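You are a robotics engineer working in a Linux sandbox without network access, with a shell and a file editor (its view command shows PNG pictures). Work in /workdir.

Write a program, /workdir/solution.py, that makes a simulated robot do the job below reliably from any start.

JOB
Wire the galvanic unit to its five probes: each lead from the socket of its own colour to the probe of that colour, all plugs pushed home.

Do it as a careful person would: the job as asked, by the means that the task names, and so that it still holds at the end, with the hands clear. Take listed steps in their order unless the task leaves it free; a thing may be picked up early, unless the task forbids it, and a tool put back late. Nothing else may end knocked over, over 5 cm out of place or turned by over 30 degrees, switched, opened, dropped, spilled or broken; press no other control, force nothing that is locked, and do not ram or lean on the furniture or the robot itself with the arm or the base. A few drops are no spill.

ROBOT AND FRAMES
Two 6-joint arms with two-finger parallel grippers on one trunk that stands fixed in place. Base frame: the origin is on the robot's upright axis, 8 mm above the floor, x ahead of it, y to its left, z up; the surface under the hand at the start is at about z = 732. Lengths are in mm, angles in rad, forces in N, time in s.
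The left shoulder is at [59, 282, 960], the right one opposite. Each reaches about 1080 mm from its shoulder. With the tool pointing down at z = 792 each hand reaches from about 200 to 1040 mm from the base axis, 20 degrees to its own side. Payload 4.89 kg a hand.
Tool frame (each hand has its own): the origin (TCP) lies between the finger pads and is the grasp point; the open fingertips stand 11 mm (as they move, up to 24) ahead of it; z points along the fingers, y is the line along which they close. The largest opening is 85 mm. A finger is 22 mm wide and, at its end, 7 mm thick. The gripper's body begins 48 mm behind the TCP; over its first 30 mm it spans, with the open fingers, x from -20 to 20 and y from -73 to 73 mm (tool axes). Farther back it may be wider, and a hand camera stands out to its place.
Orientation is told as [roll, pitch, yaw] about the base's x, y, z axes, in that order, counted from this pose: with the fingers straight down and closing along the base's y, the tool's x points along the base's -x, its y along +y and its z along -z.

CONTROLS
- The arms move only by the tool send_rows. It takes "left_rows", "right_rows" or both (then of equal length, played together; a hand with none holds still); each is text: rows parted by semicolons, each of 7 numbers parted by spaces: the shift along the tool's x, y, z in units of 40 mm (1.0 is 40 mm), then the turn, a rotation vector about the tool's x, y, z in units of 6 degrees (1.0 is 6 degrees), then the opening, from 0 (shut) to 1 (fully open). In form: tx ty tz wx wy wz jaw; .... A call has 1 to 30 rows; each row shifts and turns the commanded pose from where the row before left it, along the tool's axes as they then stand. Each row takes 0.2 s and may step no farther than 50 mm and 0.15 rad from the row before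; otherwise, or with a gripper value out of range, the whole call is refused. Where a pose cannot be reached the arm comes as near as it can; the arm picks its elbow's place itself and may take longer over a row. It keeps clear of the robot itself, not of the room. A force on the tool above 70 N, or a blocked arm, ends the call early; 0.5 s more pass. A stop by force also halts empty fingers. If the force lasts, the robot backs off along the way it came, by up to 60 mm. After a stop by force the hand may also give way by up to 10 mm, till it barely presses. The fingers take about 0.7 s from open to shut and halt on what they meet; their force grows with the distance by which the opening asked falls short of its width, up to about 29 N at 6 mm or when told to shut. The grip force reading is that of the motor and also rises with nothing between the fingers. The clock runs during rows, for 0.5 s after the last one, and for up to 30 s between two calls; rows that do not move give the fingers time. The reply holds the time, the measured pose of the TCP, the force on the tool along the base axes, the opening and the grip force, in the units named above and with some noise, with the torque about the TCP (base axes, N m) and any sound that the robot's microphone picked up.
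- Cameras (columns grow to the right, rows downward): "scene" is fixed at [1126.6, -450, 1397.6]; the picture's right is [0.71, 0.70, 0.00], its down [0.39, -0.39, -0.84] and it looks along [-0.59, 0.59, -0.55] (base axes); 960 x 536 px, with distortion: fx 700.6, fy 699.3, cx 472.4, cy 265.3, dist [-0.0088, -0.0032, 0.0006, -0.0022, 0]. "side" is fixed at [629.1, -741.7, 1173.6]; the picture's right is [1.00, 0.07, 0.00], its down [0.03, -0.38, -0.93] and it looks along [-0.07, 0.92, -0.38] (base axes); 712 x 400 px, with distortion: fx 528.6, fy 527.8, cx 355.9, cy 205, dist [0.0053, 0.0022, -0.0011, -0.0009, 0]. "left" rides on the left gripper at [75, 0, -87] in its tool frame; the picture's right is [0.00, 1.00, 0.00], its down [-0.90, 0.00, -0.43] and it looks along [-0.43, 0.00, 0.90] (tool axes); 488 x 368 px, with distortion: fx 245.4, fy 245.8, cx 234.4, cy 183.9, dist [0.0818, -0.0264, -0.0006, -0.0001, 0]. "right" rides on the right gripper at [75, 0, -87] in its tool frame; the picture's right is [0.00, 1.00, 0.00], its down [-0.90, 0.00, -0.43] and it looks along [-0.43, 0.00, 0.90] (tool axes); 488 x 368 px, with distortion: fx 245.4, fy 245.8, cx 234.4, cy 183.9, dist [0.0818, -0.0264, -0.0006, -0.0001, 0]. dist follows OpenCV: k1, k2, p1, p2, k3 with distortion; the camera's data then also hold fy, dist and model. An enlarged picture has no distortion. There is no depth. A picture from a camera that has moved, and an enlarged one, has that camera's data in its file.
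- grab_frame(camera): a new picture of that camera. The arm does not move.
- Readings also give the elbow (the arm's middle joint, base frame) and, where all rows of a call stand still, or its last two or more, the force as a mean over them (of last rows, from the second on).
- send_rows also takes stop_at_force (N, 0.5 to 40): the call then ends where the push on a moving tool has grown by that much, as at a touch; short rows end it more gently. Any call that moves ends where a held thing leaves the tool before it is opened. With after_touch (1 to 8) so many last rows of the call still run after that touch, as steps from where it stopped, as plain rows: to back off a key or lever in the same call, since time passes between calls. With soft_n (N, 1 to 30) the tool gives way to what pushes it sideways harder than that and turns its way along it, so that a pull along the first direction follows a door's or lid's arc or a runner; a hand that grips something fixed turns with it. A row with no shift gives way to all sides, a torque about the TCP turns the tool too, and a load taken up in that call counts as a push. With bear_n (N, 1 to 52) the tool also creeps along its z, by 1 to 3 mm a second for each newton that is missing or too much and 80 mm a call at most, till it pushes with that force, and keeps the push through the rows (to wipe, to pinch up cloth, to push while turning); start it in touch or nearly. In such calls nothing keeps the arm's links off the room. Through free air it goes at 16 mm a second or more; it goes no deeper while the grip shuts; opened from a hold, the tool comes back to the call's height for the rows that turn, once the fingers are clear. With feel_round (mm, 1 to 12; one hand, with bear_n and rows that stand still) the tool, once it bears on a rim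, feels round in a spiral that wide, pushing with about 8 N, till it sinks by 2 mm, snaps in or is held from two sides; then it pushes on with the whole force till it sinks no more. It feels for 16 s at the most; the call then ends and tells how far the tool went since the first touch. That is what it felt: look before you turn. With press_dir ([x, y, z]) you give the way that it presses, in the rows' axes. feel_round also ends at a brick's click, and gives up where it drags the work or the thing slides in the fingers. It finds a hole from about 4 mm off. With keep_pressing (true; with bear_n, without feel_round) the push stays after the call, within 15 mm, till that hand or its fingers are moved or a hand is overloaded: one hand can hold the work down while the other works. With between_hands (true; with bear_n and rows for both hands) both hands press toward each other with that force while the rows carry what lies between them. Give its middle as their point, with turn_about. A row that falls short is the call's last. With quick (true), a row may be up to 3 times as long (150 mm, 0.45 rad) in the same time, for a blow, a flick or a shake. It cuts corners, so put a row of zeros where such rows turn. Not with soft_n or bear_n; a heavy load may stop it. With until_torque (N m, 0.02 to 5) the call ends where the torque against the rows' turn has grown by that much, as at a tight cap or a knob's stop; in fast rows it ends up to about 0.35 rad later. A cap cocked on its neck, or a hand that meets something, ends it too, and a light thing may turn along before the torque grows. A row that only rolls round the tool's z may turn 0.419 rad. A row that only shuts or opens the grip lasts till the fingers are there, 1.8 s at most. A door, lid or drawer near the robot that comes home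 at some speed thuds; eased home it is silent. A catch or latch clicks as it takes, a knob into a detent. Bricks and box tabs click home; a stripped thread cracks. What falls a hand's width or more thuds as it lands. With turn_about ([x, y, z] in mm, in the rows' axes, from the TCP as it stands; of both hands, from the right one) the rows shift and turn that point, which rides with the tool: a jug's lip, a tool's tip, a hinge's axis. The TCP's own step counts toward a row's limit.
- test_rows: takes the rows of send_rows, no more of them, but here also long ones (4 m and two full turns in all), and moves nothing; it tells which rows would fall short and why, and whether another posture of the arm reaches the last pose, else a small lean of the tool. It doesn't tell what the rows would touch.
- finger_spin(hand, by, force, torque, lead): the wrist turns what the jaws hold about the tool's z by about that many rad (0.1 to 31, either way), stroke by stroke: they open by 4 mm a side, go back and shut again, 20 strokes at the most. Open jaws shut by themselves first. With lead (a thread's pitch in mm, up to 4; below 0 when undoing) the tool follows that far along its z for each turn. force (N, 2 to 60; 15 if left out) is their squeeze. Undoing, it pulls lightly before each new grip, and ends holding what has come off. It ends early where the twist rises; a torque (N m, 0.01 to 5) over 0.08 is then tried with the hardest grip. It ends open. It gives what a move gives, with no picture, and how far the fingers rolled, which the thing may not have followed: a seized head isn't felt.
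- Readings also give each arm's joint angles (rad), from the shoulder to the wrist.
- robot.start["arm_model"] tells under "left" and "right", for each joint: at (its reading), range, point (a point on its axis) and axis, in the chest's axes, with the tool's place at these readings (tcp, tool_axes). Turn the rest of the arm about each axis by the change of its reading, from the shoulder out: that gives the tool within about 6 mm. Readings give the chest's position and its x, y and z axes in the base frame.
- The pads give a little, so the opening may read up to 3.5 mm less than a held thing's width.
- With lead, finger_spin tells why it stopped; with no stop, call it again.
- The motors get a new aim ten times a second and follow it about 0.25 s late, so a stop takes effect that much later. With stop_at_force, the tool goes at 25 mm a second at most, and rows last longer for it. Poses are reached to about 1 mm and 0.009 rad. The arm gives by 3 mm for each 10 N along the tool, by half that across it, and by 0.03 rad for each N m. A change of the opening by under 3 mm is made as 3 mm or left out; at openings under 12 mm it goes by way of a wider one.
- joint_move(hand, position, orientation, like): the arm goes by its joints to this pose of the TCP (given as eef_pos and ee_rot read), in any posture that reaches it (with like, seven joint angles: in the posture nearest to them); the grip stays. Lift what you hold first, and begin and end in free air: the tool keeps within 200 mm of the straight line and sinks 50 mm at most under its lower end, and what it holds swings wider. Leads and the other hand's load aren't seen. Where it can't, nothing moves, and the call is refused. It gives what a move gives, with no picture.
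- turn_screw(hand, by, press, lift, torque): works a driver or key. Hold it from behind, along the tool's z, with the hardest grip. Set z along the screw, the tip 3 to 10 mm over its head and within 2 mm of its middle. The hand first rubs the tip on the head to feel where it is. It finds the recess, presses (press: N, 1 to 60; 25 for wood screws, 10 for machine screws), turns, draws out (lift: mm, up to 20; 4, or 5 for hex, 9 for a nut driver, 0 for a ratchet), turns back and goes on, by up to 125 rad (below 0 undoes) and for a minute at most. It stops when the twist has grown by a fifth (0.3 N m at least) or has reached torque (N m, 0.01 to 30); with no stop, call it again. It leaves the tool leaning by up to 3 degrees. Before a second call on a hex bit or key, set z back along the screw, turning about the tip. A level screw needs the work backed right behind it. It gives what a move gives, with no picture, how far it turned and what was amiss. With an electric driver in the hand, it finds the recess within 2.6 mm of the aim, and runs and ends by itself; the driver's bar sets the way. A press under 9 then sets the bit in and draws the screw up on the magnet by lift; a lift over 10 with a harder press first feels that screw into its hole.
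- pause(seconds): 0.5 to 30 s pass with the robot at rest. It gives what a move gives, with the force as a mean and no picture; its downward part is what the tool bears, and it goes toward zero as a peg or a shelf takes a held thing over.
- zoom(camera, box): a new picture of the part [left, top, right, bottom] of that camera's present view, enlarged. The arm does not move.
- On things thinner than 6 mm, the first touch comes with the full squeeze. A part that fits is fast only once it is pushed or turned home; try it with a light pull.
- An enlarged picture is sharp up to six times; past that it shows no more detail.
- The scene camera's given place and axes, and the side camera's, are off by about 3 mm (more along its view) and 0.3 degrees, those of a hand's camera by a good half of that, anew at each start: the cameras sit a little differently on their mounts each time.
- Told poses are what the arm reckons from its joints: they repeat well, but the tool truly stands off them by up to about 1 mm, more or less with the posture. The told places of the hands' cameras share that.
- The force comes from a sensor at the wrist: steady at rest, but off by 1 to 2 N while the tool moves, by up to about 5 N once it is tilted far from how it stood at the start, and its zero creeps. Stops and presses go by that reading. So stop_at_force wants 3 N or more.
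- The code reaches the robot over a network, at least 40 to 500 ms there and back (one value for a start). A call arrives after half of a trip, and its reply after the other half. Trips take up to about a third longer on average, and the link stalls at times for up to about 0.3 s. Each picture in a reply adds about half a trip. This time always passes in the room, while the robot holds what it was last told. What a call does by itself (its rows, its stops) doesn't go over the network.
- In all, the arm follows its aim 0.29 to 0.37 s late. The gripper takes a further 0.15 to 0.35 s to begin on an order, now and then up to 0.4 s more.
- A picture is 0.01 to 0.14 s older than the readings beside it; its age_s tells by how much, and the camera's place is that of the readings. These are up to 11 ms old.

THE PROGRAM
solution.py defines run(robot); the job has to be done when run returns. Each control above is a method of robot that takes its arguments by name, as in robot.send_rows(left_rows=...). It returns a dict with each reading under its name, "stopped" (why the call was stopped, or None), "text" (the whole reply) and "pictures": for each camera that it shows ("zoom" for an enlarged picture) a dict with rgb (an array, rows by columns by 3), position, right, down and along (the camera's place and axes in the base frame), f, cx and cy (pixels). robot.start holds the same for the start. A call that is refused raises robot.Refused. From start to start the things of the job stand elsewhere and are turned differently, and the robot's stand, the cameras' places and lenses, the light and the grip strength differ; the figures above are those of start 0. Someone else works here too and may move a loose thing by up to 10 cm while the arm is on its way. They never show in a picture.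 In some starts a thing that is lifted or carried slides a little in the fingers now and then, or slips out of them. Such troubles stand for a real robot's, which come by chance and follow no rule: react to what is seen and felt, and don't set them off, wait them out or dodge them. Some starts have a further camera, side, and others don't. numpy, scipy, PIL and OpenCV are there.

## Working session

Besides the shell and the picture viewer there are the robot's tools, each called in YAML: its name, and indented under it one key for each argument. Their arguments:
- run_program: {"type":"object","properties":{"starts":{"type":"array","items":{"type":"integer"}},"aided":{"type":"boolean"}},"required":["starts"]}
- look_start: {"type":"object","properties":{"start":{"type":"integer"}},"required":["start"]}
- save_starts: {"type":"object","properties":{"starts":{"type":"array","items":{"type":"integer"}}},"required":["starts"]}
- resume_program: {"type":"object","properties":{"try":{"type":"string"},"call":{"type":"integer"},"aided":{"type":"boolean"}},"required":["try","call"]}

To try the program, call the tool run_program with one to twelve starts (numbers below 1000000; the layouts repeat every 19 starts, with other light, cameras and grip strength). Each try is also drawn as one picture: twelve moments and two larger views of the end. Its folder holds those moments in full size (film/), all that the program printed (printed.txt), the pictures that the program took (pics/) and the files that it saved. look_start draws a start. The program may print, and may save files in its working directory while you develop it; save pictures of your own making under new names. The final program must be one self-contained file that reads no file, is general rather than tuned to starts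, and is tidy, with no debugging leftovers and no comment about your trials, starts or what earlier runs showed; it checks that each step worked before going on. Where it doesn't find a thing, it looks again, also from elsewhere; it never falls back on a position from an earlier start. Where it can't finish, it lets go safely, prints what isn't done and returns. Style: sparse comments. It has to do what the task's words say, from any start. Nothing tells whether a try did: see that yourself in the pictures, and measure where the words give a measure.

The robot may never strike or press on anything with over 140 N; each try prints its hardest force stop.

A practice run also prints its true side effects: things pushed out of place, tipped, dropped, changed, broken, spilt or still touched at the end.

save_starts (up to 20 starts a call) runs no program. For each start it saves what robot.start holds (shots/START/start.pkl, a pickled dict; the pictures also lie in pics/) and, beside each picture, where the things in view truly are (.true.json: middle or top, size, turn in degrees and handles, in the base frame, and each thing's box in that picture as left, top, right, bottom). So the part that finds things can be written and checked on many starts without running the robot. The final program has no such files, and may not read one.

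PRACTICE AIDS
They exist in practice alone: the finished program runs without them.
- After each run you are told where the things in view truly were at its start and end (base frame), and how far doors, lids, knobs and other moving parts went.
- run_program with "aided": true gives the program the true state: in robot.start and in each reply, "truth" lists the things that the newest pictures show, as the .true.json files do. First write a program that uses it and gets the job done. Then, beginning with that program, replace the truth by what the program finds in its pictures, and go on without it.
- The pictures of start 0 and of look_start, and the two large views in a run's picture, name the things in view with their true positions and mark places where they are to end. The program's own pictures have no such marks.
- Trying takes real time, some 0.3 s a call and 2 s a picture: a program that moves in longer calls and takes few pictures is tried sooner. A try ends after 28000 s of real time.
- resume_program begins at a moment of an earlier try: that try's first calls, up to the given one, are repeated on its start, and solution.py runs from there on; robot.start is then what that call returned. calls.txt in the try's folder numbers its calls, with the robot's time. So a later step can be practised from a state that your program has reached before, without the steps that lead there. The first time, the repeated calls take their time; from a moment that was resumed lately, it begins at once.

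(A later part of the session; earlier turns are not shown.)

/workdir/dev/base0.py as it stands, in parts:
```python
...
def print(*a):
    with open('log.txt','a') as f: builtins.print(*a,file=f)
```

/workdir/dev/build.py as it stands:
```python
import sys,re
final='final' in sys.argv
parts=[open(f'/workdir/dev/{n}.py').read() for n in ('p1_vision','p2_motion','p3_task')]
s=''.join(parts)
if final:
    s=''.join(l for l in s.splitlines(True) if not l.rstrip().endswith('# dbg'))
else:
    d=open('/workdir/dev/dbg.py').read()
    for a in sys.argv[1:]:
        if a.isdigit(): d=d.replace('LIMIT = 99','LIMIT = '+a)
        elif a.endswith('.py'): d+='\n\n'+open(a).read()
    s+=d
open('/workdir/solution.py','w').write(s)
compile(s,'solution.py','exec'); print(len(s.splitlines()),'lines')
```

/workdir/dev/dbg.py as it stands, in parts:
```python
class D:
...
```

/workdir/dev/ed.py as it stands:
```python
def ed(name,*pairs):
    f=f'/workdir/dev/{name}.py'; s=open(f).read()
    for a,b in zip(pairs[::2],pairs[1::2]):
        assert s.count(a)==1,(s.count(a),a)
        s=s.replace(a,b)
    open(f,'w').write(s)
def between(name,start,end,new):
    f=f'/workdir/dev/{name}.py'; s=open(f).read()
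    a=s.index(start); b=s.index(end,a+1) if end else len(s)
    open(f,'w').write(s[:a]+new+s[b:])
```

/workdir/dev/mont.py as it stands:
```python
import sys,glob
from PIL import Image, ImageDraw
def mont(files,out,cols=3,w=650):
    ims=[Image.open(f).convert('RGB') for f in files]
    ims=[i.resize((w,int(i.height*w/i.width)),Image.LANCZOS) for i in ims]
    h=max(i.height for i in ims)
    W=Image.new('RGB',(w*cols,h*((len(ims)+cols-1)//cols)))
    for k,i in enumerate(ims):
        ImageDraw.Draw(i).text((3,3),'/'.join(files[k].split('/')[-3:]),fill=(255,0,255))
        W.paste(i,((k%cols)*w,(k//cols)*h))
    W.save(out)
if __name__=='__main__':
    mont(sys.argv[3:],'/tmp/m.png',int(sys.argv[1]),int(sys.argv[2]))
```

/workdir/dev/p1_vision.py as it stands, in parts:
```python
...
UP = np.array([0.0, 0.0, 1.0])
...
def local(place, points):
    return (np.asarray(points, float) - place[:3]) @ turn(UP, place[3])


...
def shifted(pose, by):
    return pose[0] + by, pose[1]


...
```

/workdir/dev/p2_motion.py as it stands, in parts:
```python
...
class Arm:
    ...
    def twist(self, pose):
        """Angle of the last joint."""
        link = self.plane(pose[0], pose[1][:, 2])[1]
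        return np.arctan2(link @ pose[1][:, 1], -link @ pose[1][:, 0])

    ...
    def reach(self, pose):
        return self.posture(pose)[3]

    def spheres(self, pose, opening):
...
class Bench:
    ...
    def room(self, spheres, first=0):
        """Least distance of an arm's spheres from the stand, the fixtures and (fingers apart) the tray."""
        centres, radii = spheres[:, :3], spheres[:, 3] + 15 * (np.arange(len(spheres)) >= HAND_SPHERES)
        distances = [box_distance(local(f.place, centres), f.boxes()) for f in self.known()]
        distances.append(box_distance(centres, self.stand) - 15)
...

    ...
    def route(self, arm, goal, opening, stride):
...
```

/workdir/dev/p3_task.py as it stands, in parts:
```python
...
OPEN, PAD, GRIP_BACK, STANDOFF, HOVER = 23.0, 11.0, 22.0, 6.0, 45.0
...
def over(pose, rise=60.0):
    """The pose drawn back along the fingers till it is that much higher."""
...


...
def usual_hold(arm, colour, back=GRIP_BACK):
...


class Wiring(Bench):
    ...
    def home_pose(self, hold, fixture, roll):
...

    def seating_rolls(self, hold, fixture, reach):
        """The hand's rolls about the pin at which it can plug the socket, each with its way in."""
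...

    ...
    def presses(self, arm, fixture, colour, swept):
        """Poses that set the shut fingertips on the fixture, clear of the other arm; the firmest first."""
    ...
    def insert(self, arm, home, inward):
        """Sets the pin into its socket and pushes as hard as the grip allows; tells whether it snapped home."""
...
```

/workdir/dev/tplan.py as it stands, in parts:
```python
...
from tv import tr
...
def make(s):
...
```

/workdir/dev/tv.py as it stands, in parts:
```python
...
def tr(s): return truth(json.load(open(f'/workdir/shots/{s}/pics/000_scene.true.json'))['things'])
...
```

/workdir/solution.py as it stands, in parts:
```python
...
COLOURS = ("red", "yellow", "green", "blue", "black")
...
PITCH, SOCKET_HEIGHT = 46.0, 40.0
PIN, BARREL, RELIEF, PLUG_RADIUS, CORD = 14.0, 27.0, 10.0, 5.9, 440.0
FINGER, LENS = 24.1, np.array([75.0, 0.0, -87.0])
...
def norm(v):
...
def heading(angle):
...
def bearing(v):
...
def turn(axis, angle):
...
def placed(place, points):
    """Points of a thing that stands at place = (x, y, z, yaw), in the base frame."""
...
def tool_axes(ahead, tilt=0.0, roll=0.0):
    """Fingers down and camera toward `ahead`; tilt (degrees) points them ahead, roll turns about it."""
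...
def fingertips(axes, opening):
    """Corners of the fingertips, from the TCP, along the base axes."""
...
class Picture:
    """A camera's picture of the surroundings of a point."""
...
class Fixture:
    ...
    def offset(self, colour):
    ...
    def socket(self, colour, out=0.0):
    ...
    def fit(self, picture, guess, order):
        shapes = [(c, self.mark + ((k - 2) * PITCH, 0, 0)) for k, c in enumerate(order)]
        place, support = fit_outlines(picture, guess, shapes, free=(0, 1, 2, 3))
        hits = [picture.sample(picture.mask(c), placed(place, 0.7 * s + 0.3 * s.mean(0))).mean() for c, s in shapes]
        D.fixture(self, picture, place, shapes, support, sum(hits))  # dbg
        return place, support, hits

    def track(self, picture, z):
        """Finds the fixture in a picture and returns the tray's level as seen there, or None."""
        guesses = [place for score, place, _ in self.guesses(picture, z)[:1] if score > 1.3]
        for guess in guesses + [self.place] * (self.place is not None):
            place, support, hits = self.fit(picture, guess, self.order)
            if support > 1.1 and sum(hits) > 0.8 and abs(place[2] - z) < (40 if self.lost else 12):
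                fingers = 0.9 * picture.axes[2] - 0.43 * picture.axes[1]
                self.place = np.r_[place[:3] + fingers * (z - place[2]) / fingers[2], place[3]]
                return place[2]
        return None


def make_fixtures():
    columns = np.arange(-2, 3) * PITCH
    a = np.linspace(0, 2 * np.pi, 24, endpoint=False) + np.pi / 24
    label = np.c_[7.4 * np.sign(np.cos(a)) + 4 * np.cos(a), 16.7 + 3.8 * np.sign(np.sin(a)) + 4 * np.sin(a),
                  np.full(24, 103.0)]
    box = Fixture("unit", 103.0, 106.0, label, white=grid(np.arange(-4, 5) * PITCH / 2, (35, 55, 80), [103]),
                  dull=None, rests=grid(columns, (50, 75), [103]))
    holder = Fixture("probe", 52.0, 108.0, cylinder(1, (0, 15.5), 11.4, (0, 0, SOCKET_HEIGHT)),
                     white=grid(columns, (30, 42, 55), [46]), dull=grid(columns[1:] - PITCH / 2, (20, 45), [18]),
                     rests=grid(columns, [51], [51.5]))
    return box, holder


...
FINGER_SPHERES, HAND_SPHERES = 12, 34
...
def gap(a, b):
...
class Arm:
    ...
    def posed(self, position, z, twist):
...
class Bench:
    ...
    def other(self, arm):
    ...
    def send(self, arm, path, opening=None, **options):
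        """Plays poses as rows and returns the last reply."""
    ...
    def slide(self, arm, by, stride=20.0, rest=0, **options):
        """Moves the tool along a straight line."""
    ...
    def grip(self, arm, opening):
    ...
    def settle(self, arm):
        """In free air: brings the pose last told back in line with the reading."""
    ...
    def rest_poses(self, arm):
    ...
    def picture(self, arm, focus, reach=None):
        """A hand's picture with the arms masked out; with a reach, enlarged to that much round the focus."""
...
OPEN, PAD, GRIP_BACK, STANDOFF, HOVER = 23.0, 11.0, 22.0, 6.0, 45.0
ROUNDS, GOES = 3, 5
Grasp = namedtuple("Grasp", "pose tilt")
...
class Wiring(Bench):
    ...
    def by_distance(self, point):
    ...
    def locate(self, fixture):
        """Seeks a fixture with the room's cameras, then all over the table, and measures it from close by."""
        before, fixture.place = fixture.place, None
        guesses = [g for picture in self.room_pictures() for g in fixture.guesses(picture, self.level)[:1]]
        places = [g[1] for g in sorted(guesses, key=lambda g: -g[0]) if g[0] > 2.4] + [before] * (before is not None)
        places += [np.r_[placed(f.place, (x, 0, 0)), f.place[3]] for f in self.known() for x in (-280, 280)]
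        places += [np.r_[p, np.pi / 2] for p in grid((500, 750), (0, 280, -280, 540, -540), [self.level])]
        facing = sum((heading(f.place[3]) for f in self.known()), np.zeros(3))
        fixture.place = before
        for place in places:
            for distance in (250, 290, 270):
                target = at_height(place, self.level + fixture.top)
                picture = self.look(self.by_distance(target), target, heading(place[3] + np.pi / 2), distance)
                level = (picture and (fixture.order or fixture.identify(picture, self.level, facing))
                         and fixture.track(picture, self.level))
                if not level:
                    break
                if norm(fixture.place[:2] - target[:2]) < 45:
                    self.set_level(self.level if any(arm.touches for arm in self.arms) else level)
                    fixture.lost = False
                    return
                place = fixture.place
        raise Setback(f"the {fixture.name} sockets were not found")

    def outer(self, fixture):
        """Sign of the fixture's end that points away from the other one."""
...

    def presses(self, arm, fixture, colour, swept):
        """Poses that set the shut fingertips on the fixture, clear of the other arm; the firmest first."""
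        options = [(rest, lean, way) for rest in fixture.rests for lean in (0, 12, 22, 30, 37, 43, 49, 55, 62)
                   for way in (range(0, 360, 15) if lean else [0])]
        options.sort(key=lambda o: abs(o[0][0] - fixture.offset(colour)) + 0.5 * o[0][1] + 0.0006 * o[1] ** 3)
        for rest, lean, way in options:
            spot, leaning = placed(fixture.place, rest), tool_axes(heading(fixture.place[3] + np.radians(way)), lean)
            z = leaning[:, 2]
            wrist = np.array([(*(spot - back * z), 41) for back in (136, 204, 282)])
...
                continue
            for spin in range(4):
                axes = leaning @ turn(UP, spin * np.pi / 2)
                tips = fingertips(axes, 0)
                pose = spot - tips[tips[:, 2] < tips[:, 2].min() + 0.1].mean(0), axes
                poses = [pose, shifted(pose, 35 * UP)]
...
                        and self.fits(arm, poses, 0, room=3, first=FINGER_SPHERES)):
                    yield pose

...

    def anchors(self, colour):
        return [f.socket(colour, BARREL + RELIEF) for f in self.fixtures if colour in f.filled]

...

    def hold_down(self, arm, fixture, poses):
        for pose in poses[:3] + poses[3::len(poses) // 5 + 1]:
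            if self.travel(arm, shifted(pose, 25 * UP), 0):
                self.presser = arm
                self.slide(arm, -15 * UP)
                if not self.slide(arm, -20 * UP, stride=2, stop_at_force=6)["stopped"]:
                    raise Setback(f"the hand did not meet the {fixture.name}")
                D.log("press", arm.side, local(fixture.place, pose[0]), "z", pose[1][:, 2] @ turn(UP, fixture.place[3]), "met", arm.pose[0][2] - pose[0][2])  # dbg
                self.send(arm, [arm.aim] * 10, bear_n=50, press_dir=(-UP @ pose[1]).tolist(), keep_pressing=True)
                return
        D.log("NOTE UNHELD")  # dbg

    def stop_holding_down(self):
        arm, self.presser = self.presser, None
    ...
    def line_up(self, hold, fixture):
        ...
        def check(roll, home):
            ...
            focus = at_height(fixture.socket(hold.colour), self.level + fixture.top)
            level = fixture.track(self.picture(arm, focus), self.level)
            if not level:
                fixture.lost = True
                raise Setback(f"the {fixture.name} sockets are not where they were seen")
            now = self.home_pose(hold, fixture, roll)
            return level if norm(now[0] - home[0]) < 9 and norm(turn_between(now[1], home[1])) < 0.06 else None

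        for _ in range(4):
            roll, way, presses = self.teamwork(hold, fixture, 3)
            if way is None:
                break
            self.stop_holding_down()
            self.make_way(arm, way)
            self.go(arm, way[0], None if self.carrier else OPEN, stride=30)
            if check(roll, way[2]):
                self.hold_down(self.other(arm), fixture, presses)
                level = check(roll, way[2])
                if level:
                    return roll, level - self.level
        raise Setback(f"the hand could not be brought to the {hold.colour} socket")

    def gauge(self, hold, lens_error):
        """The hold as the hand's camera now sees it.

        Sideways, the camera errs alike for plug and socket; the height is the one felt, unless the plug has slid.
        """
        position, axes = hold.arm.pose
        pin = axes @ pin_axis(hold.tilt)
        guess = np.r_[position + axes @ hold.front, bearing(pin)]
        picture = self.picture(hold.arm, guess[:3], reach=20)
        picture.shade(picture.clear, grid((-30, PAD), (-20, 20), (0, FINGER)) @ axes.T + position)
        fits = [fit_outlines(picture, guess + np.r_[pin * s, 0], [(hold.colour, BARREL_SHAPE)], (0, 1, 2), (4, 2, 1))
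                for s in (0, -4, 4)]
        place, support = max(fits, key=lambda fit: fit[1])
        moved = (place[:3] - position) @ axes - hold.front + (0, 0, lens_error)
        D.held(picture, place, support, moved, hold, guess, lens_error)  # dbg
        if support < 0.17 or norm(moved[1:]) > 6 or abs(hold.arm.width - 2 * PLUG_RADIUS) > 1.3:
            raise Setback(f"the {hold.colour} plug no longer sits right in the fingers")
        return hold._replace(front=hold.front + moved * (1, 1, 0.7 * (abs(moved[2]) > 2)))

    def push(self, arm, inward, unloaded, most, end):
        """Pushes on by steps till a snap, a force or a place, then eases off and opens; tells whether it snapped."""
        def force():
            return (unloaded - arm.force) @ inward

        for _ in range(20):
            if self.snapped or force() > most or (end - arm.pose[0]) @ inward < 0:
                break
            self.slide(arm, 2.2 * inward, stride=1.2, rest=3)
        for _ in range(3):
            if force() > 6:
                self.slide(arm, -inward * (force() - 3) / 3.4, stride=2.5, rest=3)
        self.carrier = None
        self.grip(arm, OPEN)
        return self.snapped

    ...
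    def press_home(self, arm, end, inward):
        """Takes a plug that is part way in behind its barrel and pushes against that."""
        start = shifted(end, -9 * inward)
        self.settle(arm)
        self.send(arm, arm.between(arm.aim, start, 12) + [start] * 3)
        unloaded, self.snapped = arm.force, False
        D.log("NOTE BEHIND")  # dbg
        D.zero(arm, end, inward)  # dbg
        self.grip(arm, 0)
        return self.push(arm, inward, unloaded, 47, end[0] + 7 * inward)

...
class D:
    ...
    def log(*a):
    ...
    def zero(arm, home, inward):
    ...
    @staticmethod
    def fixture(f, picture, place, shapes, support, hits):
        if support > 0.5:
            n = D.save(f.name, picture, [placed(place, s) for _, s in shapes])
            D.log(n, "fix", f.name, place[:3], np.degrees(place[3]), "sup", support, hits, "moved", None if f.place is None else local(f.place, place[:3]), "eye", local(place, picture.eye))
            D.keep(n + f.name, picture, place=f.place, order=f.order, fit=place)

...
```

```bash
cd /workdir; grep -a -B9 -A8 "BEHIND" runs/009_start5/log.txt | cut -c1-130 | sed -n 20,100p; cat shots/5/pics/000_scene.true.json | python3 -c "
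import json,sys
for t in json.load(sys.stdin)['things'][:3]: print(t)"
```

```text
 160.1 NOTE roll 0
 163.5   - l 7 [837.0 224.1 809.2] err [ 0.4 -0.2 -0.7] F [0.4 1.0 0.1] w 12.00 
 166.8   . cmd 9.7 at [0.3 7.7 0.4] F [-0.0 -7.3 -1.5] w 12.00 
 168.5   . cmd 11.9 at [0.2 8.3 0.8] F [  0.9 -11.4  -1.3] w 12.00 
 170.2   . cmd 14.1 at [0.0 9.0 0.7] F [  2.0 -15.4  -1.5] w 12.00 
 171.9   . cmd 16.3 at [ 0.2 10.1  1.2] F [  2.5 -19.9  -2.5] w 12.00 
 173.6   . cmd 11.4 at [ 0.3 10.0  0.5] F [ 0.3 -4.8 -0.7] w 12.00 
 175.3   . cmd 11.4 at [0.2 9.8 0.5] F [-0.0 -1.2 -0.1] w 23.60 
 177.0   . cmd -12.2 at [ -0.2 -12.0  -0.7] F [-0.3  0.0  0.3] w 23.60 
 177.0 NOTE BEHIND
 178.5   . cmd 5.0 at [-0.2  5.7 -0.2] F [ 0.1 -0.1  0.0] w 7.20 
 180.2   . cmd 7.2 at [-0.2  5.9 -0.6] F [-0.7 -4.5  0.5] w 7.20 
 181.9   . cmd 9.4 at [-0.5  6.1 -0.3] F [  1.2 -10.5  -0.2] w 7.20 
 183.6   . cmd 11.6 at [-0.1  6.2  0.4] F [ -0.1 -16.4  -0.1] w 7.20 
 185.2   . cmd 13.8 at [-0.3  7.1  0.9] F [ -0.2 -22.2   0.2] w 7.20 
 186.9   . cmd 16.0 at [-0.2  7.3  0.9] F [  0.9 -27.9   0.2] w 7.20 
 188.6   . cmd 18.2 at [ 0.2 12.0  0.0] F [  1.4 -28.1   0.3] w 7.60  heard: snap
 190.5   . cmd 10.8 at [ 0.1 12.3 -0.9] F [ 0.6  1.6 -0.3] w 7.60 
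--
 286.6   - r 7 [ 522.9 -131.1  809.1] err [-0.3  0.3  0.1] F [ 0.3  0.1 -0.3] w 12.00 
 289.9   . cmd 9.3 at [0.1 7.0 0.4] F [ 0.3 -6.3  0.3] w 12.00 
 291.6   . cmd 11.5 at [0.1 7.8 0.6] F [ -0.1 -11.0  -0.0] w 12.00 
 293.2   . cmd 13.7 at [0.1 8.5 0.7] F [ -0.6 -14.2  -0.5] w 12.00 
 294.9   . cmd 15.9 at [0.4 9.4 0.7] F [ -1.2 -18.6  -0.6] w 12.00 
 296.6   . cmd 11.3 at [0.4 9.3 0.3] F [ 0.7 -7.3 -0.8] w 12.00 
 298.1   . cmd 10.0 at [0.3 9.2 0.2] F [ 1.0 -4.3  0.1] w 12.00 
 299.4   . cmd 10.0 at [ 0.4 10.1  0.2] F [ 0.3 -1.0 -0.0] w 23.60 
 301.1   . cmd -10.0 at [  0.1 -10.2   0.2] F [ 0.1  0.1 -0.1] w 23.60 
 301.1 NOTE BEHIND
 302.6   . cmd 5.0 at [0.1 5.4 0.5] F [-0.5  0.6  0.3] w 7.20 
 304.3   . cmd 7.2 at [-0.1  5.4  0.5] F [-0.3 -3.8  0.6] w 7.20 
 306.0   . cmd 9.4 at [-0.1  5.5  0.7] F [-0.9 -9.4  0.3] w 7.20 
 307.7   . cmd 11.6 at [0.0 5.7 1.0] F [ -1.3 -14.9  -0.0] w 7.20 
 309.4   . cmd 13.8 at [0.3 6.3 1.5] F [ -0.3 -20.0   0.1] w 7.20 
 311.1   . cmd 16.0 at [ 0.2 10.4  1.2] F [ -0.0 -16.1  -0.1] w 7.20  heard: snap
 312.8   . cmd 12.1 at [ 0.2 10.3  1.0] F [-0.4 -7.8 -0.5] w 7.20 
 314.3   . cmd 10.7 at [ 0.1 10.2  0.8] F [ 0.4 -2.7 -0.1] w 7.20 
--
 350.2 NOTE roll 0
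 353.6   - l 7 [734.5 132.7 809.4] err [ 1.0  0.2 -0.5] F [ 0.6  0.4 -0.7] w 11.60 
 356.9   . cmd 9.8 at [-0.2  7.3  0.2] F [-0.4 -7.2 -1.6] w 11.60 
 358.6   . cmd 12.0 at [-0.2  8.4  0.4] F [  0.1 -12.0  -1.9] w 11.60 
 360.2   . cmd 14.2 at [-0.4  9.7  0.4] F [  0.4 -16.3  -2.3] w 11.60 
 361.9   . cmd 16.4 at [-0.4 10.3  0.6] F [  0.2 -19.3  -3.1] w 11.60 
 363.6   . cmd 11.6 at [-0.3 10.1  0.0] F [-0.3 -5.6 -1.1] w 11.60 
 365.4   . cmd 11.6 at [ 0.0 10.3  0.2] F [ 0.2 -1.0  0.9] w 22.80 
 367.0   . cmd -11.6 at [ -0.1 -10.9  -0.6] F [-0.4  0.5  1.5] w 22.80 
 367.0 NOTE BEHIND
 368.5   . cmd 5.0 at [ 0.1  6.0 -0.7] F [-0.1  0.9 -0.3] w 7.20 
 370.2   . cmd 7.2 at [ 0.1  6.3 -0.2] F [-0.6 -3.5 -0.6] w 7.20 
 371.9   . cmd 9.4 at [0.1 6.5 0.3] F [-0.7 -9.0 -0.8] w 7.20 
 373.6   . cmd 11.6 at [-0.3  6.5  0.9] F [  0.8 -18.5  -0.7] w 7.20 
 375.3   . cmd 13.8 at [-0.5  6.9  1.3] F [  0.8 -23.5  -0.5] w 7.20 
 377.0   . cmd 16.0 at [-0.5 10.5  1.0] F [ -1.0 -19.1  -0.7] w 7.20  heard: snap
 378.7   . cmd 11.3 at [-0.6 10.2  0.1] F [-0.8 -4.4 -0.3] w 7.20 
 380.0   . cmd 11.3 at [-0.0 11.8 -0.2] F [-0.3 -1.7 -0.6] w 22.80 
--
 582.0 NOTE roll 0
 585.4   - l 7 [802.8 194.4 809.4] err [ 0.2  0.0 -0.4] F [0.9 0.1 0.7] w 11.60 
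 588.7   . cmd 9.6 at [-0.0  8.2  0.0] F [ 2.6 -5.0 -2.7] w 11.60 
 590.4   . cmd 11.8 at [0.1 8.7 0.2] F [ 2.4 -9.3 -3.0] w 11.60 
 592.1   . cmd 14.0 at [0.0 9.7 0.5] F [  1.2 -14.7  -4.4] w 11.60 
 593.8   . cmd 16.2 at [ 0.1 10.7  0.7] F [  2.1 -19.1  -3.7] w 11.60 
 595.5   . cmd 11.5 at [ 0.1 10.4  0.2] F [ 2.6 -5.4 -3.9] w 11.60 
 597.2   . cmd 11.5 at [ 0.2 10.9  0.5] F [ 0.0 -0.4 -1.4] w 22.80 
 598.9   . cmd -12.5 at [ -0.6 -11.6  -0.3] F [-0.2  0.6 -0.6] w 22.80 
 598.9 NOTE BEHIND
 600.3   . cmd 5.0 at [-0.7  5.6 -0.5] F [-0.2 -0.3  0.2] w 7.20 
 602.1   . cmd 7.2 at [-0.8  5.7  0.0] F [ 0.7 -7.1 -0.1] w 7.20 
 603.8   . cmd 9.4 at [-1.0  5.7  0.3] F [  1.2 -12.8  -0.1] w 7.20 
 605.5   . cmd 11.6 at [-0.9  5.9  0.7] F [  0.1 -17.9  -0.0] w 7.20 
 607.2   . cmd 13.8 at [-1.3  6.4  1.3] F [  1.0 -24.1  -0.0] w 7.20 
 608.9   . cmd 16.0 at [-1.3  7.0  1.3] F [  2.0 -29.3  -0.1] w 7.20 
 610.6   . cmd 18.2 at [-0.9 12.0  0.2] F [  1.8 -21.6  -0.1] w 7.60  heard: snap
 612.5   . cmd 12.7 at [-0.9 11.7 -0.2] F [ 0.7 -5.5 -0.1] w 7.60 
--
 630.9 d090 fix probe [748.9 182.2 741.5] 31.79 sup 0.98 3.13 moved [ -3.3 -16.2  -8.0] eye [-92.5   6.7 206.0]
 630.9 d091 fix probe [740.5 196.5 747.8] 41.77 sup 3.15 3.34 moved [-0.0  0.1 -1.8] eye [-93.2   6.3 199.7]
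 630.9 no route right [624.1 182.4 846.2] 9.40
 630.9 no route right [624.1 182.4 846.2] 9.40
 630.9 no route right [658.5 213.0 846.2] 9.55
{'name': 'yellow lead', 'centre': [821.0, -21.0, 752.0], 'corners': [[674.0, -184.0, 755.0], [969.0, 142.0, 755.0], [969.0, 142.0, 755.0], [674.0, -184.0, 755.0]], 'top_z': 755.0, 'box': [332, 440, 713, 471]}
{'name': 'yellow plug', 'centre': [658.0, -202.0, 755.0], 'size': [12.0, 12.0, 52.0], 'yaw': -43.0, 'tilt': 90, 'foot_top_z': [749.0, 762.0], 'box': [284, 463, 333, 476]}
{'name': 'yellow plug', 'centre': [985.0, 160.0, 755.0], 'size': [12.0, 12.0, 52.0], 'yaw': 138.0, 'tilt': 90, 'foot_top_z': [749.0, 762.0], 'box': [712, 435, 755, 446]}
```

```bash
cd /workdir; cat > /tmp/tr.py <<'E'
import sys; sys.path.insert(0,'dev')
from tplan import *
D.log=lambda *a: None
s=int(sys.argv[1])
j,O,u,v,pl=make(s); j.robot.test_rows=lambda **k: {'text':''}
U,H=j.fixtures; Lf,R=j.arms; U.filled={'green'}
p=j.home_pose(usual_hold(R,'green'),U,0); R.aim=R.pose=shifted(over(p,50),-12*U.inward); R.width=R.opening=23
for roll,way in j.seating_rolls(usual_hold(Lf,'green'),H,3):
    if roll<10: continue
    Lf.aim=Lf.pose=way[0]; Lf.width=11.5
    swept=np.vstack([Lf.spheres(p,OPEN) for p in way]); line='roll %d'%roll
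    for pose in itertools.islice(j.presses(R,H,'green',swept),6):
        t0=time.time(); g=shifted(pose,25*UP); path=j.route(R,g,0,45)
        S=R.spheres(g,23)
        line+=' | x%.0f l%.0f tw%.1f re%.0f ro%.0f %s %.1fs'%(local(H.place,pose[0])[0],np.degrees(np.arccos(-pose[1][2,2])),R.twist(pose),R.reach(g),j.room(S),len(path) if path else None,time.time()-t0)
    print(line)
print(R.twist(R.aim))
E
python3 /tmp/tr.py 3; python3 dev/mont.py 3 488 runs/009_start3/d08[1-5]_seated.jpg runs/009_start3/d089_seated.jpg
```

```text
roll 10 | x-92 l62 tw-1.5 re9 ro26 None 0.4s | x-92 l62 tw1.7 re9 ro26 None 0.3s | x-4 l55 tw-0.4 re25 ro13 None 0.3s | x-4 l55 tw2.7 re25 ro13 None 0.2s
roll 15 | x-96 l55 tw-2.0 re25 ro19 34 0.2s | x-96 l55 tw1.2 re25 ro19 16 0.1s | x-92 l62 tw-1.5 re9 ro26 None 0.4s | x-92 l62 tw1.7 re9 ro26 None 0.3s | x-4 l55 tw-0.4 re25 ro13 None 0.3s | x-4 l55 tw2.7 re25 ro13 None 0.3s
roll 20 | x-97 l37 tw0.6 re79 ro23 16 0.0s | x-97 l43 tw0.8 re56 ro27 16 0.1s | x-98 l43 tw0.5 re72 ro19 15 0.1s | x-95 l49 tw-2.0 re36 ro26 None 0.5s | x-95 l49 tw1.2 re36 ro26 15 0.0s | x-99 l49 tw-0.8 re47 ro14 26 0.1s
roll 25 | x-94 l30 tw0.6 re87 ro27 15 0.0s | x-95 l37 tw0.9 re65 ro27 15 0.0s | x-99 l37 tw-1.0 re79 ro11 25 0.1s | x-97 l37 tw0.6 re79 ro23 14 0.0s | x-99 l37 tw2.1 re79 ro11 14 0.0s | x-94 l43 tw-2.0 re46 ro27 None 0.4s
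roll 30 | x-92 l22 tw0.6 re95 ro27 13 0.0s | x-92 l22 tw0.3 re105 ro27 14 0.0s | x-94 l30 tw-0.4 re68 ro19 20 0.0s | x-94 l30 tw2.7 re29 ro19 18 0.1s | x-95 l30 tw-0.7 re75 ro19 23 0.1s | x-94 l30 tw0.9 re76 ro27 15 0.0s
roll 35 | x-95 l22 tw1.3 re107 ro21 11 0.0s | x-93 l22 tw-0.4 re82 ro21 21 0.1s | x-93 l22 tw2.7 re31 ro21 16 0.1s | x-94 l22 tw-0.7 re87 ro21 23 0.1s | x-92 l22 tw0.9 re87 ro27 15 0.0s | x-94 l22 tw2.4 re60 ro21 14 0.0s
1.0962123510987367
```

View /tmp/m.png

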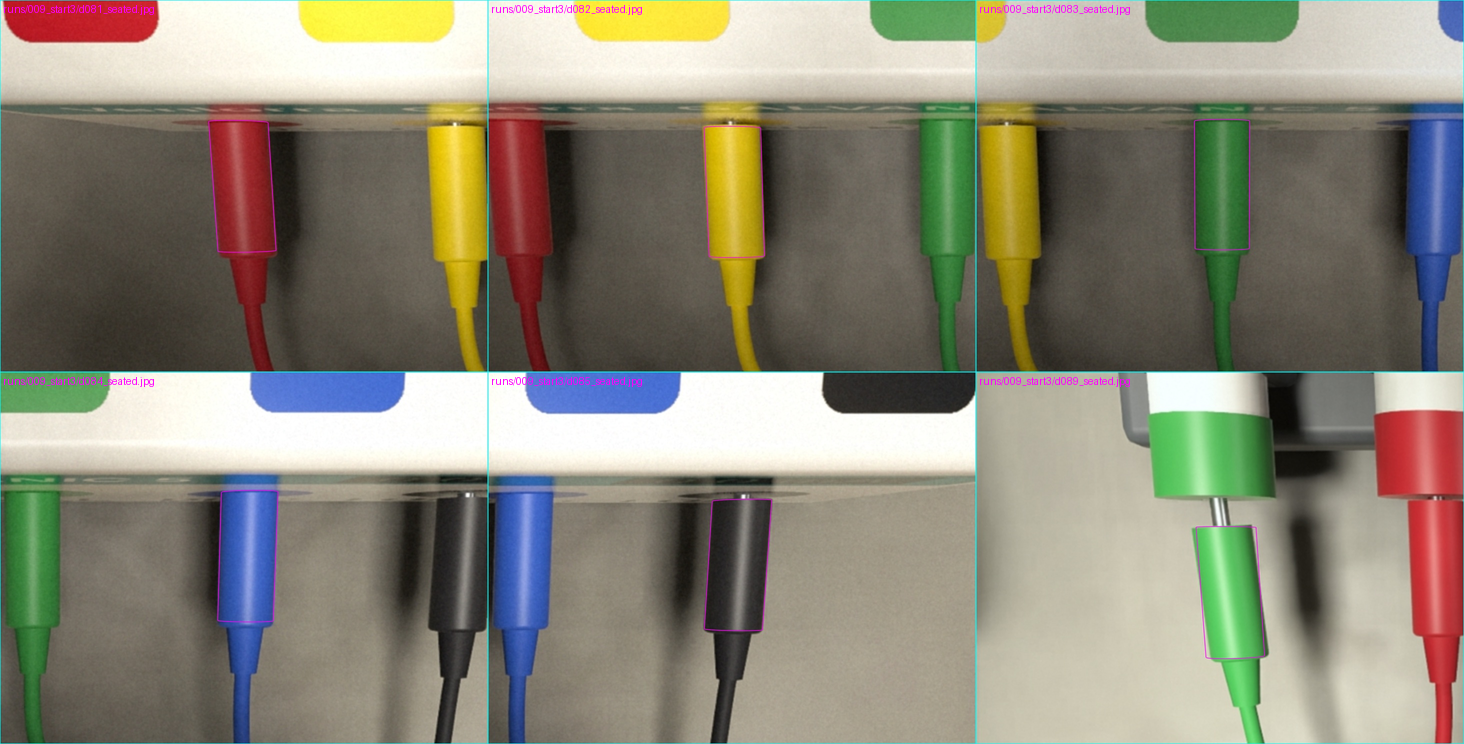

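```bash
cd /workdir/dev; python3 - <<'E'
from ed import *
ed('p1_vision','= 14.0, 27.0, 10.0, 5.9','= 14.0, 27.7, 10.0, 5.9')
between('p1_vision','    def track(self','def make_fixtures','''    def track(self, picture, z, slack=0.0):
        """Follows the fixture if it has moved by more than the slack; returns the tray's level as seen, or None."""
        guesses = [np.r_[placed(place, (0, deeper, 0)), place[3]] for score, place, _ in self.guesses(picture, z)[:1]
                   if score > 1.3 for deeper in ((0, 8, 16) if self.filled else [0])]
        fits = [self.fit(picture, guess, self.order) for guess in guesses + [self.place] if guess is not None]
        fits = [(support, place) for place, support, hits in fits
                if support > 1.1 and sum(hits) > 0.8 and abs(place[2] - z) < (40 if self.lost else 12)]
        if not fits:
            return None
        place = self.fit(picture, max(fits, key=lambda fit: fit[0])[1], self.order)[0]
        D.fixture(self, picture, *self.fit(picture, place, self.order))  # dbg
        if self.place is None or norm(place[:2] - self.place[:2]) + 100 * abs(np.sin(place[3] - self.place[3])) > slack:
            fingers = 0.9 * picture.axes[2] - 0.43 * picture.axes[1]
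            self.place = np.r_[place[:3] + fingers * (z - place[2]) / fingers[2], place[3]]
        return place[2]


''')
ed('p1_vision','''        D.fixture(self, picture, place, shapes, support, sum(hits))  # dbg
''','')
ed('dbg','''    def fixture(f, picture, place, shapes, support, hits):
        if support > 0.5:
''','''    def fixture(f, picture, place, support, hits):
        shapes, hits = [(c, f.mark + ((k - 2) * PITCH, 0, 0)) for k, c in enumerate(f.order)], float(sum(hits))
        if support > 0.5:
''','place=f.place, order=f.order,','place=f.place, order=f.order, filled=f.filled,')
ed('p3_task','''                fixture.track(picture, self.level)
            self.hide''','''                fixture.track(picture, self.level, slack=15)
            self.hide''')
between('p3_task','    def presses(self','    def anchors','''    def presses(self, hold, fixture, way, budget=np.inf):
        """Costs and poses that set the other hand's shut fingertips on the fixture, the firmest first."""
        arm, swept = self.other(hold.arm), np.vstack([hold.arm.spheres(p, OPEN) for p in way])
        options = [(norm(rest[:2] - (fixture.offset(hold.colour), 50)) + 0.0006 * lean ** 3, rest, lean, angle)
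                   for rest in fixture.rests for lean in (0, 12, 22, 30, 37, 43, 49, 55, 62)
                   for angle in (range(0, 360, 15) if lean else [0])]
        for cost, rest, lean, angle in sorted((o for o in options if o[0] < budget), key=lambda o: o[0]):
            spot, leaning = placed(fixture.place, rest), tool_axes(heading(fixture.place[3] + np.radians(angle)), lean)
            z = leaning[:, 2]
            wrist = np.array([(*(spot - back * z), 41) for back in (136, 204, 282)])
            if gap(wrist, swept) < 20 or arm.reach(arm.posed(spot - FINGER * z, z, 0.0)) < 0:
                continue
            for spin in range(4):
                axes = leaning @ turn(UP, spin * np.pi / 2)
                tips = fingertips(axes, 0)
                pose = spot - tips[tips[:, 2] < tips[:, 2].min() + 0.1].mean(0), axes
                poses = [pose, shifted(pose, 35 * UP)]
                if (abs(arm.twist(pose)) < 2.8 and all(gap(arm.spheres(p, 0), swept) > 20 for p in poses)
                        and self.fits(arm, poses, 0, room=2, first=FINGER_SPHERES)):
                    yield cost, pose

    def teamwork(self, hold, fixture, reach, barred=()):
        """The cost, roll and way in of the plugging hand that best let the other one hold the fixture."""
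        best = np.inf, None, None
        for roll, way in self.seating_rolls(hold, fixture, reach):
            budget = best[0] - 3 * abs(roll)
            if roll not in barred and budget > 0:
                cost = next(self.presses(hold, fixture, way, budget), [UNHELD])[0]
                if cost < budget:
                    best = cost + 3 * abs(roll), roll, way
        return best

    def worker(self, fixture, colour):
        """The arm that can plug this socket while the other holds the fixture."""
        for arm in self.by_distance(placed(fixture.place, (90 * self.outer(fixture), -120, 0))):
            if self.teamwork(usual_hold(arm, colour), fixture, 9)[0] < UNHELD:
                return arm
        return self.by_distance(fixture.socket(colour))[0]

''')
ed('p3_task','ROUNDS, GOES = 3, 5','ROUNDS, GOES, UNHELD = 3, 5, 1000',
'''    def hold_down(self, arm, fixture, poses):
        for pose in poses[:3] + poses[3::len(poses) // 5 + 1]:
''','''    def hold_down(self, hold, fixture, way):
        """Has the other hand bear down on the fixture; tells whether it got there."""
        arm = self.other(hold.arm)
        for _, pose in itertools.islice(self.presses(hold, fixture, way), 14):
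''','''keep_pressing=True)
                return
        D.log("NOTE UNHELD")  # dbg
''','''keep_pressing=True)
                return True
        D.log("NOTE UNHELD")  # dbg
        return False
''','''        for _ in range(4):
            roll, way, presses = self.teamwork(hold, fixture, 3)
''','''        barred = []
        for _ in range(6):
            cost, roll, way = self.teamwork(hold, fixture, 3, barred)
''','''            if check(roll, way[2]):
                self.hold_down(self.other(arm), fixture, presses)
                level = check(roll, way[2])
                if level:
                    return roll, level - self.level
''','''            if not check(roll, way[2]):
                continue
            if self.hold_down(hold, fixture, way) or cost >= UNHELD:
                level = check(roll, way[2])
                if level:
                    return roll, level - self.level
            else:
                barred.append(roll)
''','''            if self.snapped or force() > most or (end - arm.pose[0]) @ inward < 0:
                break
            self.slide(arm, 2.2 * inward, stride=1.2, rest=3)
''','''            if self.snapped or force() > most or (end - arm.pose[0]) @ inward < 0:
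                break
            self.slide(arm, 2.2 * inward, stride=1.2, rest=3)
        if self.snapped:
            self.slide(arm, 2.6 * inward, stride=1.4, rest=3)
''','''        start = shifted(end, -9 * inward)
        self.settle(arm)
        self.send(arm, arm.between(arm.aim, start, 12) + [start] * 3)
        unloaded, self.snapped = arm.force, False
        D.log("NOTE BEHIND")  # dbg
        D.zero(arm, end, inward)  # dbg
        self.grip(arm, 0)
        return''','''        for back in (9, 13):
            start = shifted(end, -back * inward)
            self.settle(arm)
            self.send(arm, arm.between(arm.aim, start, 12) + [start] * 3)
            unloaded, self.snapped = arm.force, False
            D.log("NOTE BEHIND")  # dbg
            D.zero(arm, end, inward)  # dbg
            self.grip(arm, 0)
            if arm.width < 1.6 * PLUG_RADIUS or back == 13:
                break
            self.grip(arm, OPEN)
        return''','''        return hold._replace(front=hold.front + moved * (1, 1, 0.7 * (abs(moved[2]) > 2)))''','''        return hold._replace(front=hold.front + moved * (1, 1, 0.8 * (abs(moved[2]) > 2)))''',
'''- hold.front + (0, 0, lens_error)''','''- hold.front + (0, 0, lens_error - 1.3)''')
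E
cd ..; python3 dev/build.py; cat > dev/tplan.py <<'E'
import sys,pickle,time,types
sys.path.insert(0,'/workdir'); sys.path.insert(0,'/workdir/dev')
from tv import tr
from solution import *
np.set_printoptions(precision=1,suppress=True)
def make(s):
    d=pickle.load(open(f'/workdir/shots/{s}/start.pkl','rb'))
    r=types.SimpleNamespace(start=d,test_rows=lambda **k:{'text':''})
    j=Wiring(r); O,u,v,pl=tr(s); j.level=O[2]
    for f,c,o in zip(j.fixtures,(O-300*u-53*v,O-54*v),(COLOURS,('green','red','black','yellow','blue'))):
        f.place=np.r_[c,bearing(u)]; f.order=o; f.lost=False
    return j,O,u,v,pl
def P(fn):
    d,info=pickle.load(open(fn,'rb')); p=Picture.__new__(Picture); p.__dict__.update(d)
    p.rgb=p.rgb.astype(np.float32)/255; p.hsv=cv2.cvtColor(cv2.GaussianBlur(p.rgb,(0,0),0.7),cv2.COLOR_RGB2HSV); return p,info
if __name__=='__main__':
  D.log=lambda *a:None
  for s in map(int,sys.argv[1:]):
    j,O,u,v,pl=make(s); line='%2d '%s; t0=time.time(); tm=0
    for c in ('green','blue','red','black','yellow'):
        for f in j.fixtures:
            t1=time.time()
            a=j.worker(f,c); h=usual_hold(a,c); cost,roll,way=j.teamwork(h,f,3); b=j.other(a)
            tm=max(tm,time.time()-t1)
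            a.aim=a.pose=way[0]; a.width=a.opening=12
            if gap(np.vstack([a.spheres(p,60) for p in way]),b.spheres(b.pose,b.width))<70:
                sw=np.vstack([a.spheres(p,60) for p in way]); b.aim=b.pose=max(b_ for b_ in [sorted(j.rest_poses(b),key=lambda p:-min(gap(sw,b.spheres(p,20)),90))[0]])
            k=None
            for n,(cc,p) in enumerate(itertools.islice(j.presses(h,f,way),14)):
                if j.route(b,shifted(p,25*UP),0,45): k=n; b.aim=b.pose=shifted(p,30*UP); b.width=0; break
            line+=' %s%s:%s%d,%s'%(c[:3],f.name[0],a.side[0].upper(),roll,'NONE' if k is None else '%d,l%.0f,x%.0f'%(k,np.degrees(np.arccos(-p[1][2,2])),round((local(f.place,p[0]+p[1][:,2]*24)[0]-f.offset(c))/46)))
            f.filled.add(c)
    print(line,'max%.1f'%tm,flush=True)
E
(python3 dev/tplan.py 0 1 2 3 4 5 6 7 8 9 > /tmp/a.txt & python3 dev/tplan.py 10 11 12 13 14 15 16 17 18 > /tmp/b.txt; wait; cat /tmp/a.txt /tmp/b.txt)
cat > /tmp/tv3.py <<'E'
import sys,glob; sys.path.insert(0,'/workdir/dev')
from tplan import *
out=[]
D.fixture=lambda f,p,place,support,hits: out.append(support)
for s,z in ((3,745.5),(5,749.6)):
  for fn in sorted(glob.glob(f'runs/009_start{s}/d*probe.pkl'))[-9:]:
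    p,i=P(fn); line=fn[-14:]
    for known in (1,0):
        F=make_fixtures()[1]; F.order=i['order']; F.filled=set(COLOURS); F.lost=False; F.place=i['place'].copy() if known else None; t0=time.time()
        r=F.track(p,z); line+=' | %s'%('%.1f s%.1f %s %.1f %.1fs'%(r-z,out[-1],local(i['place'],F.place[:3]),np.degrees(F.place[3]),time.time()-t0) if r else None)
    print(line)
E
python3 /tmp/tv3.py
```

```text
1482 lines
 0  greu:R5,0,l22,x-1 grep:L20,0,l37,x0 bluu:R5,0,l22,x-1 blup:L20,0,l37,x0 redu:R-5,0,l22,x1 redp:L0,0,l37,x-1 blau:R5,0,l22,x-1 blap:L20,0,l37,x0 yelu:R5,0,l22,x-1 yelp:L20,0,l37,x0 max2.2
 1  greu:R5,0,l22,x-1 grep:L20,0,l37,x0 bluu:R5,0,l22,x-1 blup:L20,0,l37,x0 redu:R-5,0,l22,x1 redp:L0,0,l37,x-1 blau:R5,0,l22,x-1 blap:L0,0,l37,x-1 yelu:R5,0,l22,x-1 yelp:L20,0,l37,x0 max1.9
 2  greu:R-15,0,l30,x1 grep:L0,2,l37,x1 bluu:R-10,0,l37,x1 blup:L0,0,l30,x-1 redu:R5,0,l43,x3 redp:L0,0,l37,x-1 blau:R-30,0,l30,x0 blap:L0,0,l30,x-1 yelu:R-5,0,l30,x2 yelp:L0,0,l30,x-1 max4.8
 3  greu:R5,0,l22,x-1 grep:L20,0,l37,x0 bluu:R5,0,l22,x-1 blup:L5,0,l37,x-1 redu:R-5,0,l22,x1 redp:L0,0,l37,x-1 blau:R5,0,l22,x-1 blap:L0,0,l37,x-1 yelu:R5,0,l22,x-1 yelp:L20,0,l37,x0 max1.9
 4  greu:R5,0,l22,x-1 grep:L20,0,l37,x0 bluu:R5,0,l22,x-1 blup:L5,0,l37,x-1 redu:R-5,0,l22,x1 redp:L20,0,l37,x0 blau:R5,0,l22,x-1 blap:L20,0,l37,x0 yelu:R5,0,l22,x-1 yelp:L20,0,l37,x0 max1.7
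 5  greu:R5,0,l22,x-1 grep:L20,0,l37,x0 bluu:R5,0,l22,x-1 blup:L20,0,l37,x0 redu:R-5,0,l22,x1 redp:L0,0,l37,x-1 blau:R5,0,l22,x-1 blap:L0,0,l37,x-1 yelu:R5,0,l22,x-1 yelp:L20,0,l37,x0 max2.0
 6  greu:R5,0,l22,x-1 grep:L20,0,l37,x0 bluu:R5,0,l22,x-1 blup:L20,0,l37,x0 redu:R-5,0,l22,x1 redp:L0,0,l37,x-1 blau:R5,0,l22,x-1 blap:L20,0,l37,x0 yelu:R5,0,l22,x-1 yelp:L20,0,l37,x0 max2.6
 7  greu:R5,0,l22,x-1 grep:L20,0,l37,x0 bluu:R5,0,l22,x-1 blup:L5,0,l37,x-1 redu:R-5,0,l22,x1 redp:L0,0,l37,x-1 blau:R5,0,l22,x-1 blap:L0,0,l37,x-1 yelu:R5,0,l22,x-1 yelp:L20,0,l37,x0 max1.6
 8  greu:R5,0,l22,x-1 grep:L20,0,l37,x0 bluu:R5,0,l22,x-1 blup:L0,0,l43,x-1 redu:R-5,0,l22,x1 redp:L20,0,l37,x0 blau:R5,0,l22,x-1 blap:L20,0,l37,x0 yelu:R5,0,l22,x-1 yelp:L5,0,l37,x-1 max1.9
 9  greu:L5,0,l30,x-1 grep:L30,0,l37,x0 bluu:L10,0,l22,x-1 blup:L0,0,l43,x-3 redu:L30,0,l22,x0 redp:L20,0,l43,x0 blau:L10,0,l30,x-1 blap:L0,0,l43,x-1 yelu:L5,0,l22,x-1 yelp:L0,0,l43,x-2 max10.7
10  greu:R5,0,l22,x-1 grep:L20,0,l37,x0 bluu:R5,0,l22,x-1 blup:L5,0,l37,x-1 redu:R-5,0,l22,x1 redp:L20,0,l37,x0 blau:R5,0,l22,x-1 blap:L20,0,l37,x0 yelu:R5,0,l22,x-1 yelp:L20,0,l37,x0 max1.7
11  greu:R5,0,l22,x-1 grep:L20,0,l37,x0 bluu:R5,0,l22,x-1 blup:L20,0,l37,x0 redu:R-5,0,l22,x1 redp:L20,0,l37,x0 blau:R5,0,l22,x-1 blap:L20,0,l37,x0 yelu:R5,0,l22,x-1 yelp:L20,0,l37,x0 max2.3
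12  greu:R5,0,l22,x-1 grep:L20,0,l37,x0 bluu:R5,0,l22,x-1 blup:L0,0,l37,x-1 redu:R-5,0,l22,x1 redp:L0,0,l37,x-1 blau:R5,0,l22,x-1 blap:L0,0,l37,x-1 yelu:R5,0,l22,x-1 yelp:L0,0,l37,x-1 max1.6
13  greu:R5,0,l22,x-1 grep:L20,0,l37,x0 bluu:R5,0,l22,x-1 blup:L20,0,l37,x0 redu:R-5,0,l22,x1 redp:L0,0,l37,x-1 blau:R5,0,l22,x-1 blap:L0,0,l37,x-1 yelu:R5,0,l22,x-1 yelp:L0,0,l37,x-1 max2.1
14  greu:R5,0,l22,x-1 grep:L20,0,l37,x0 bluu:R5,0,l22,x-1 blup:L0,0,l43,x-1 redu:R-5,0,l22,x1 redp:L0,0,l37,x-1 blau:R5,0,l22,x-1 blap:L0,0,l37,x-1 yelu:R5,0,l22,x-1 yelp:L0,0,l37,x-1 max2.1
15  greu:R5,0,l22,x-1 grep:L20,0,l37,x0 bluu:R5,0,l22,x-1 blup:L5,0,l37,x-1 redu:R-5,0,l22,x1 redp:L20,0,l37,x0 blau:R5,0,l22,x-1 blap:L20,0,l37,x0 yelu:R5,0,l22,x-1 yelp:L5,0,l37,x-1 max1.7
16  greu:R5,0,l22,x-1 grep:L20,0,l37,x0 bluu:R5,0,l22,x-1 blup:L0,0,l37,x-1 redu:R-5,0,l22,x1 redp:L0,0,l37,x-1 blau:R5,0,l22,x-1 blap:L0,0,l37,x-1 yelu:R5,0,l22,x-1 yelp:L0,0,l37,x-1 max1.6
17  greu:R5,0,l22,x-1 grep:L20,0,l37,x0 bluu:R5,0,l22,x-1 blup:L5,0,l37,x-1 redu:R-5,0,l22,x1 redp:L0,0,l37,x-1 blau:R5,0,l22,x-1 blap:L20,0,l37,x0 yelu:R5,0,l22,x-1 yelp:L20,0,l37,x0 max1.8
18  greu:R5,0,l22,x-1 grep:L20,0,l37,x0 bluu:R5,0,l22,x-1 blup:L5,0,l37,x-1 redu:R-5,0,l22,x1 redp:L0,0,l37,x-1 blau:R5,0,l22,x-1 blap:L20,0,l37,x0 yelu:R5,0,l22,x-1 yelp:L20,0,l37,x0 max1.7
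/d092probe.pkl | 5.2 s3.2 [ 0.  -0.4 -0.2] 38.7 0.4s | 5.2 s3.2 [ 0.  -0.4 -0.2] 38.7 0.3s
/d093probe.pkl | 5.2 s3.2 [ 0.  -0.4 -0.2] 38.7 0.3s | 5.2 s3.2 [ 0.  -0.4 -0.2] 38.7 0.3s
/d094probe.pkl | 5.4 s3.2 [-0.1  0.1 -0.2] 38.7 0.3s | 5.4 s3.2 [-0.1  0.1 -0.2] 38.7 0.3s
/d101probe.pkl | 6.0 s3.7 [-3.6  8.5 -0.2] 34.3 0.4s | 6.0 s3.7 [-3.6  8.5 -0.2] 34.3 0.3s
/d107probe.pkl | 5.4 s2.8 [ 0.3 -0.1 -0.2] 34.3 0.3s | 5.4 s2.8 [ 0.3 -0.1 -0.2] 34.3 0.3s
/d108probe.pkl | 5.4 s2.8 [ 0.3 -0.1 -0.2] 34.3 0.4s | 5.4 s2.8 [ 0.3 -0.1 -0.2] 34.3 0.3s
/d109probe.pkl | 5.5 s2.8 [-0.1 -0.1 -0.2] 34.2 0.3s | 5.5 s2.8 [-0.1 -0.1 -0.2] 34.2 0.3s
/d110probe.pkl | 5.5 s2.8 [-0.1 -0.1 -0.2] 34.2 0.3s | 5.5 s2.8 [-0.1 -0.1 -0.2] 34.2 0.3s
/d117probe.pkl | 6.2 s3.7 [ 0.1  0.7 -0.2] 34.2 0.3s | 6.2 s3.7 [ 0.1  0.7 -0.2] 34.2 0.3s
/d091probe.pkl | -1.8 s3.1 [-0.  -0.1  0. ] 41.8 0.3s | -1.8 s3.1 [-0.  -0.1  0. ] 41.8 0.3s
/d092probe.pkl | -1.8 s3.1 [0. 0. 0.] 41.8 0.3s | -1.8 s3.1 [0. 0. 0.] 41.8 0.3s
/d093probe.pkl | -1.8 s3.1 [0. 0. 0.] 41.8 0.3s | -1.8 s3.1 [0. 0. 0.] 41.8 0.3s
/d100probe.pkl | -2.0 s3.9 [-2.2  9.9  0. ] 37.1 0.3s | -2.0 s3.9 [-2.2  9.9  0. ] 37.1 0.3s
/d106probe.pkl | -1.7 s3.0 [-0.  -0.2  0. ] 37.1 0.3s | -1.7 s3.0 [-0.  -0.2  0. ] 37.1 0.3s
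/d107probe.pkl | -1.7 s3.0 [-0.  -0.2  0. ] 37.1 0.3s | -1.7 s3.0 [-0.  -0.2  0. ] 37.1 0.3s
/d108probe.pkl | -1.8 s3.0 [-0.1  0.1  0. ] 37.1 0.3s | -1.8 s3.0 [-0.1  0.1  0. ] 37.1 0.3s
/d109probe.pkl | -1.8 s3.0 [-0.1  0.1  0. ] 37.1 0.3s | -1.8 s3.0 [-0.1  0.1  0. ] 37.1 0.3s
/d116probe.pkl | -2.1 s4.0 [ 0.3 -0.2  0. ] 37.1 0.3s | -2.1 s4.0 [ 0.3 -0.2  0. ] 37.1 0.3s
```

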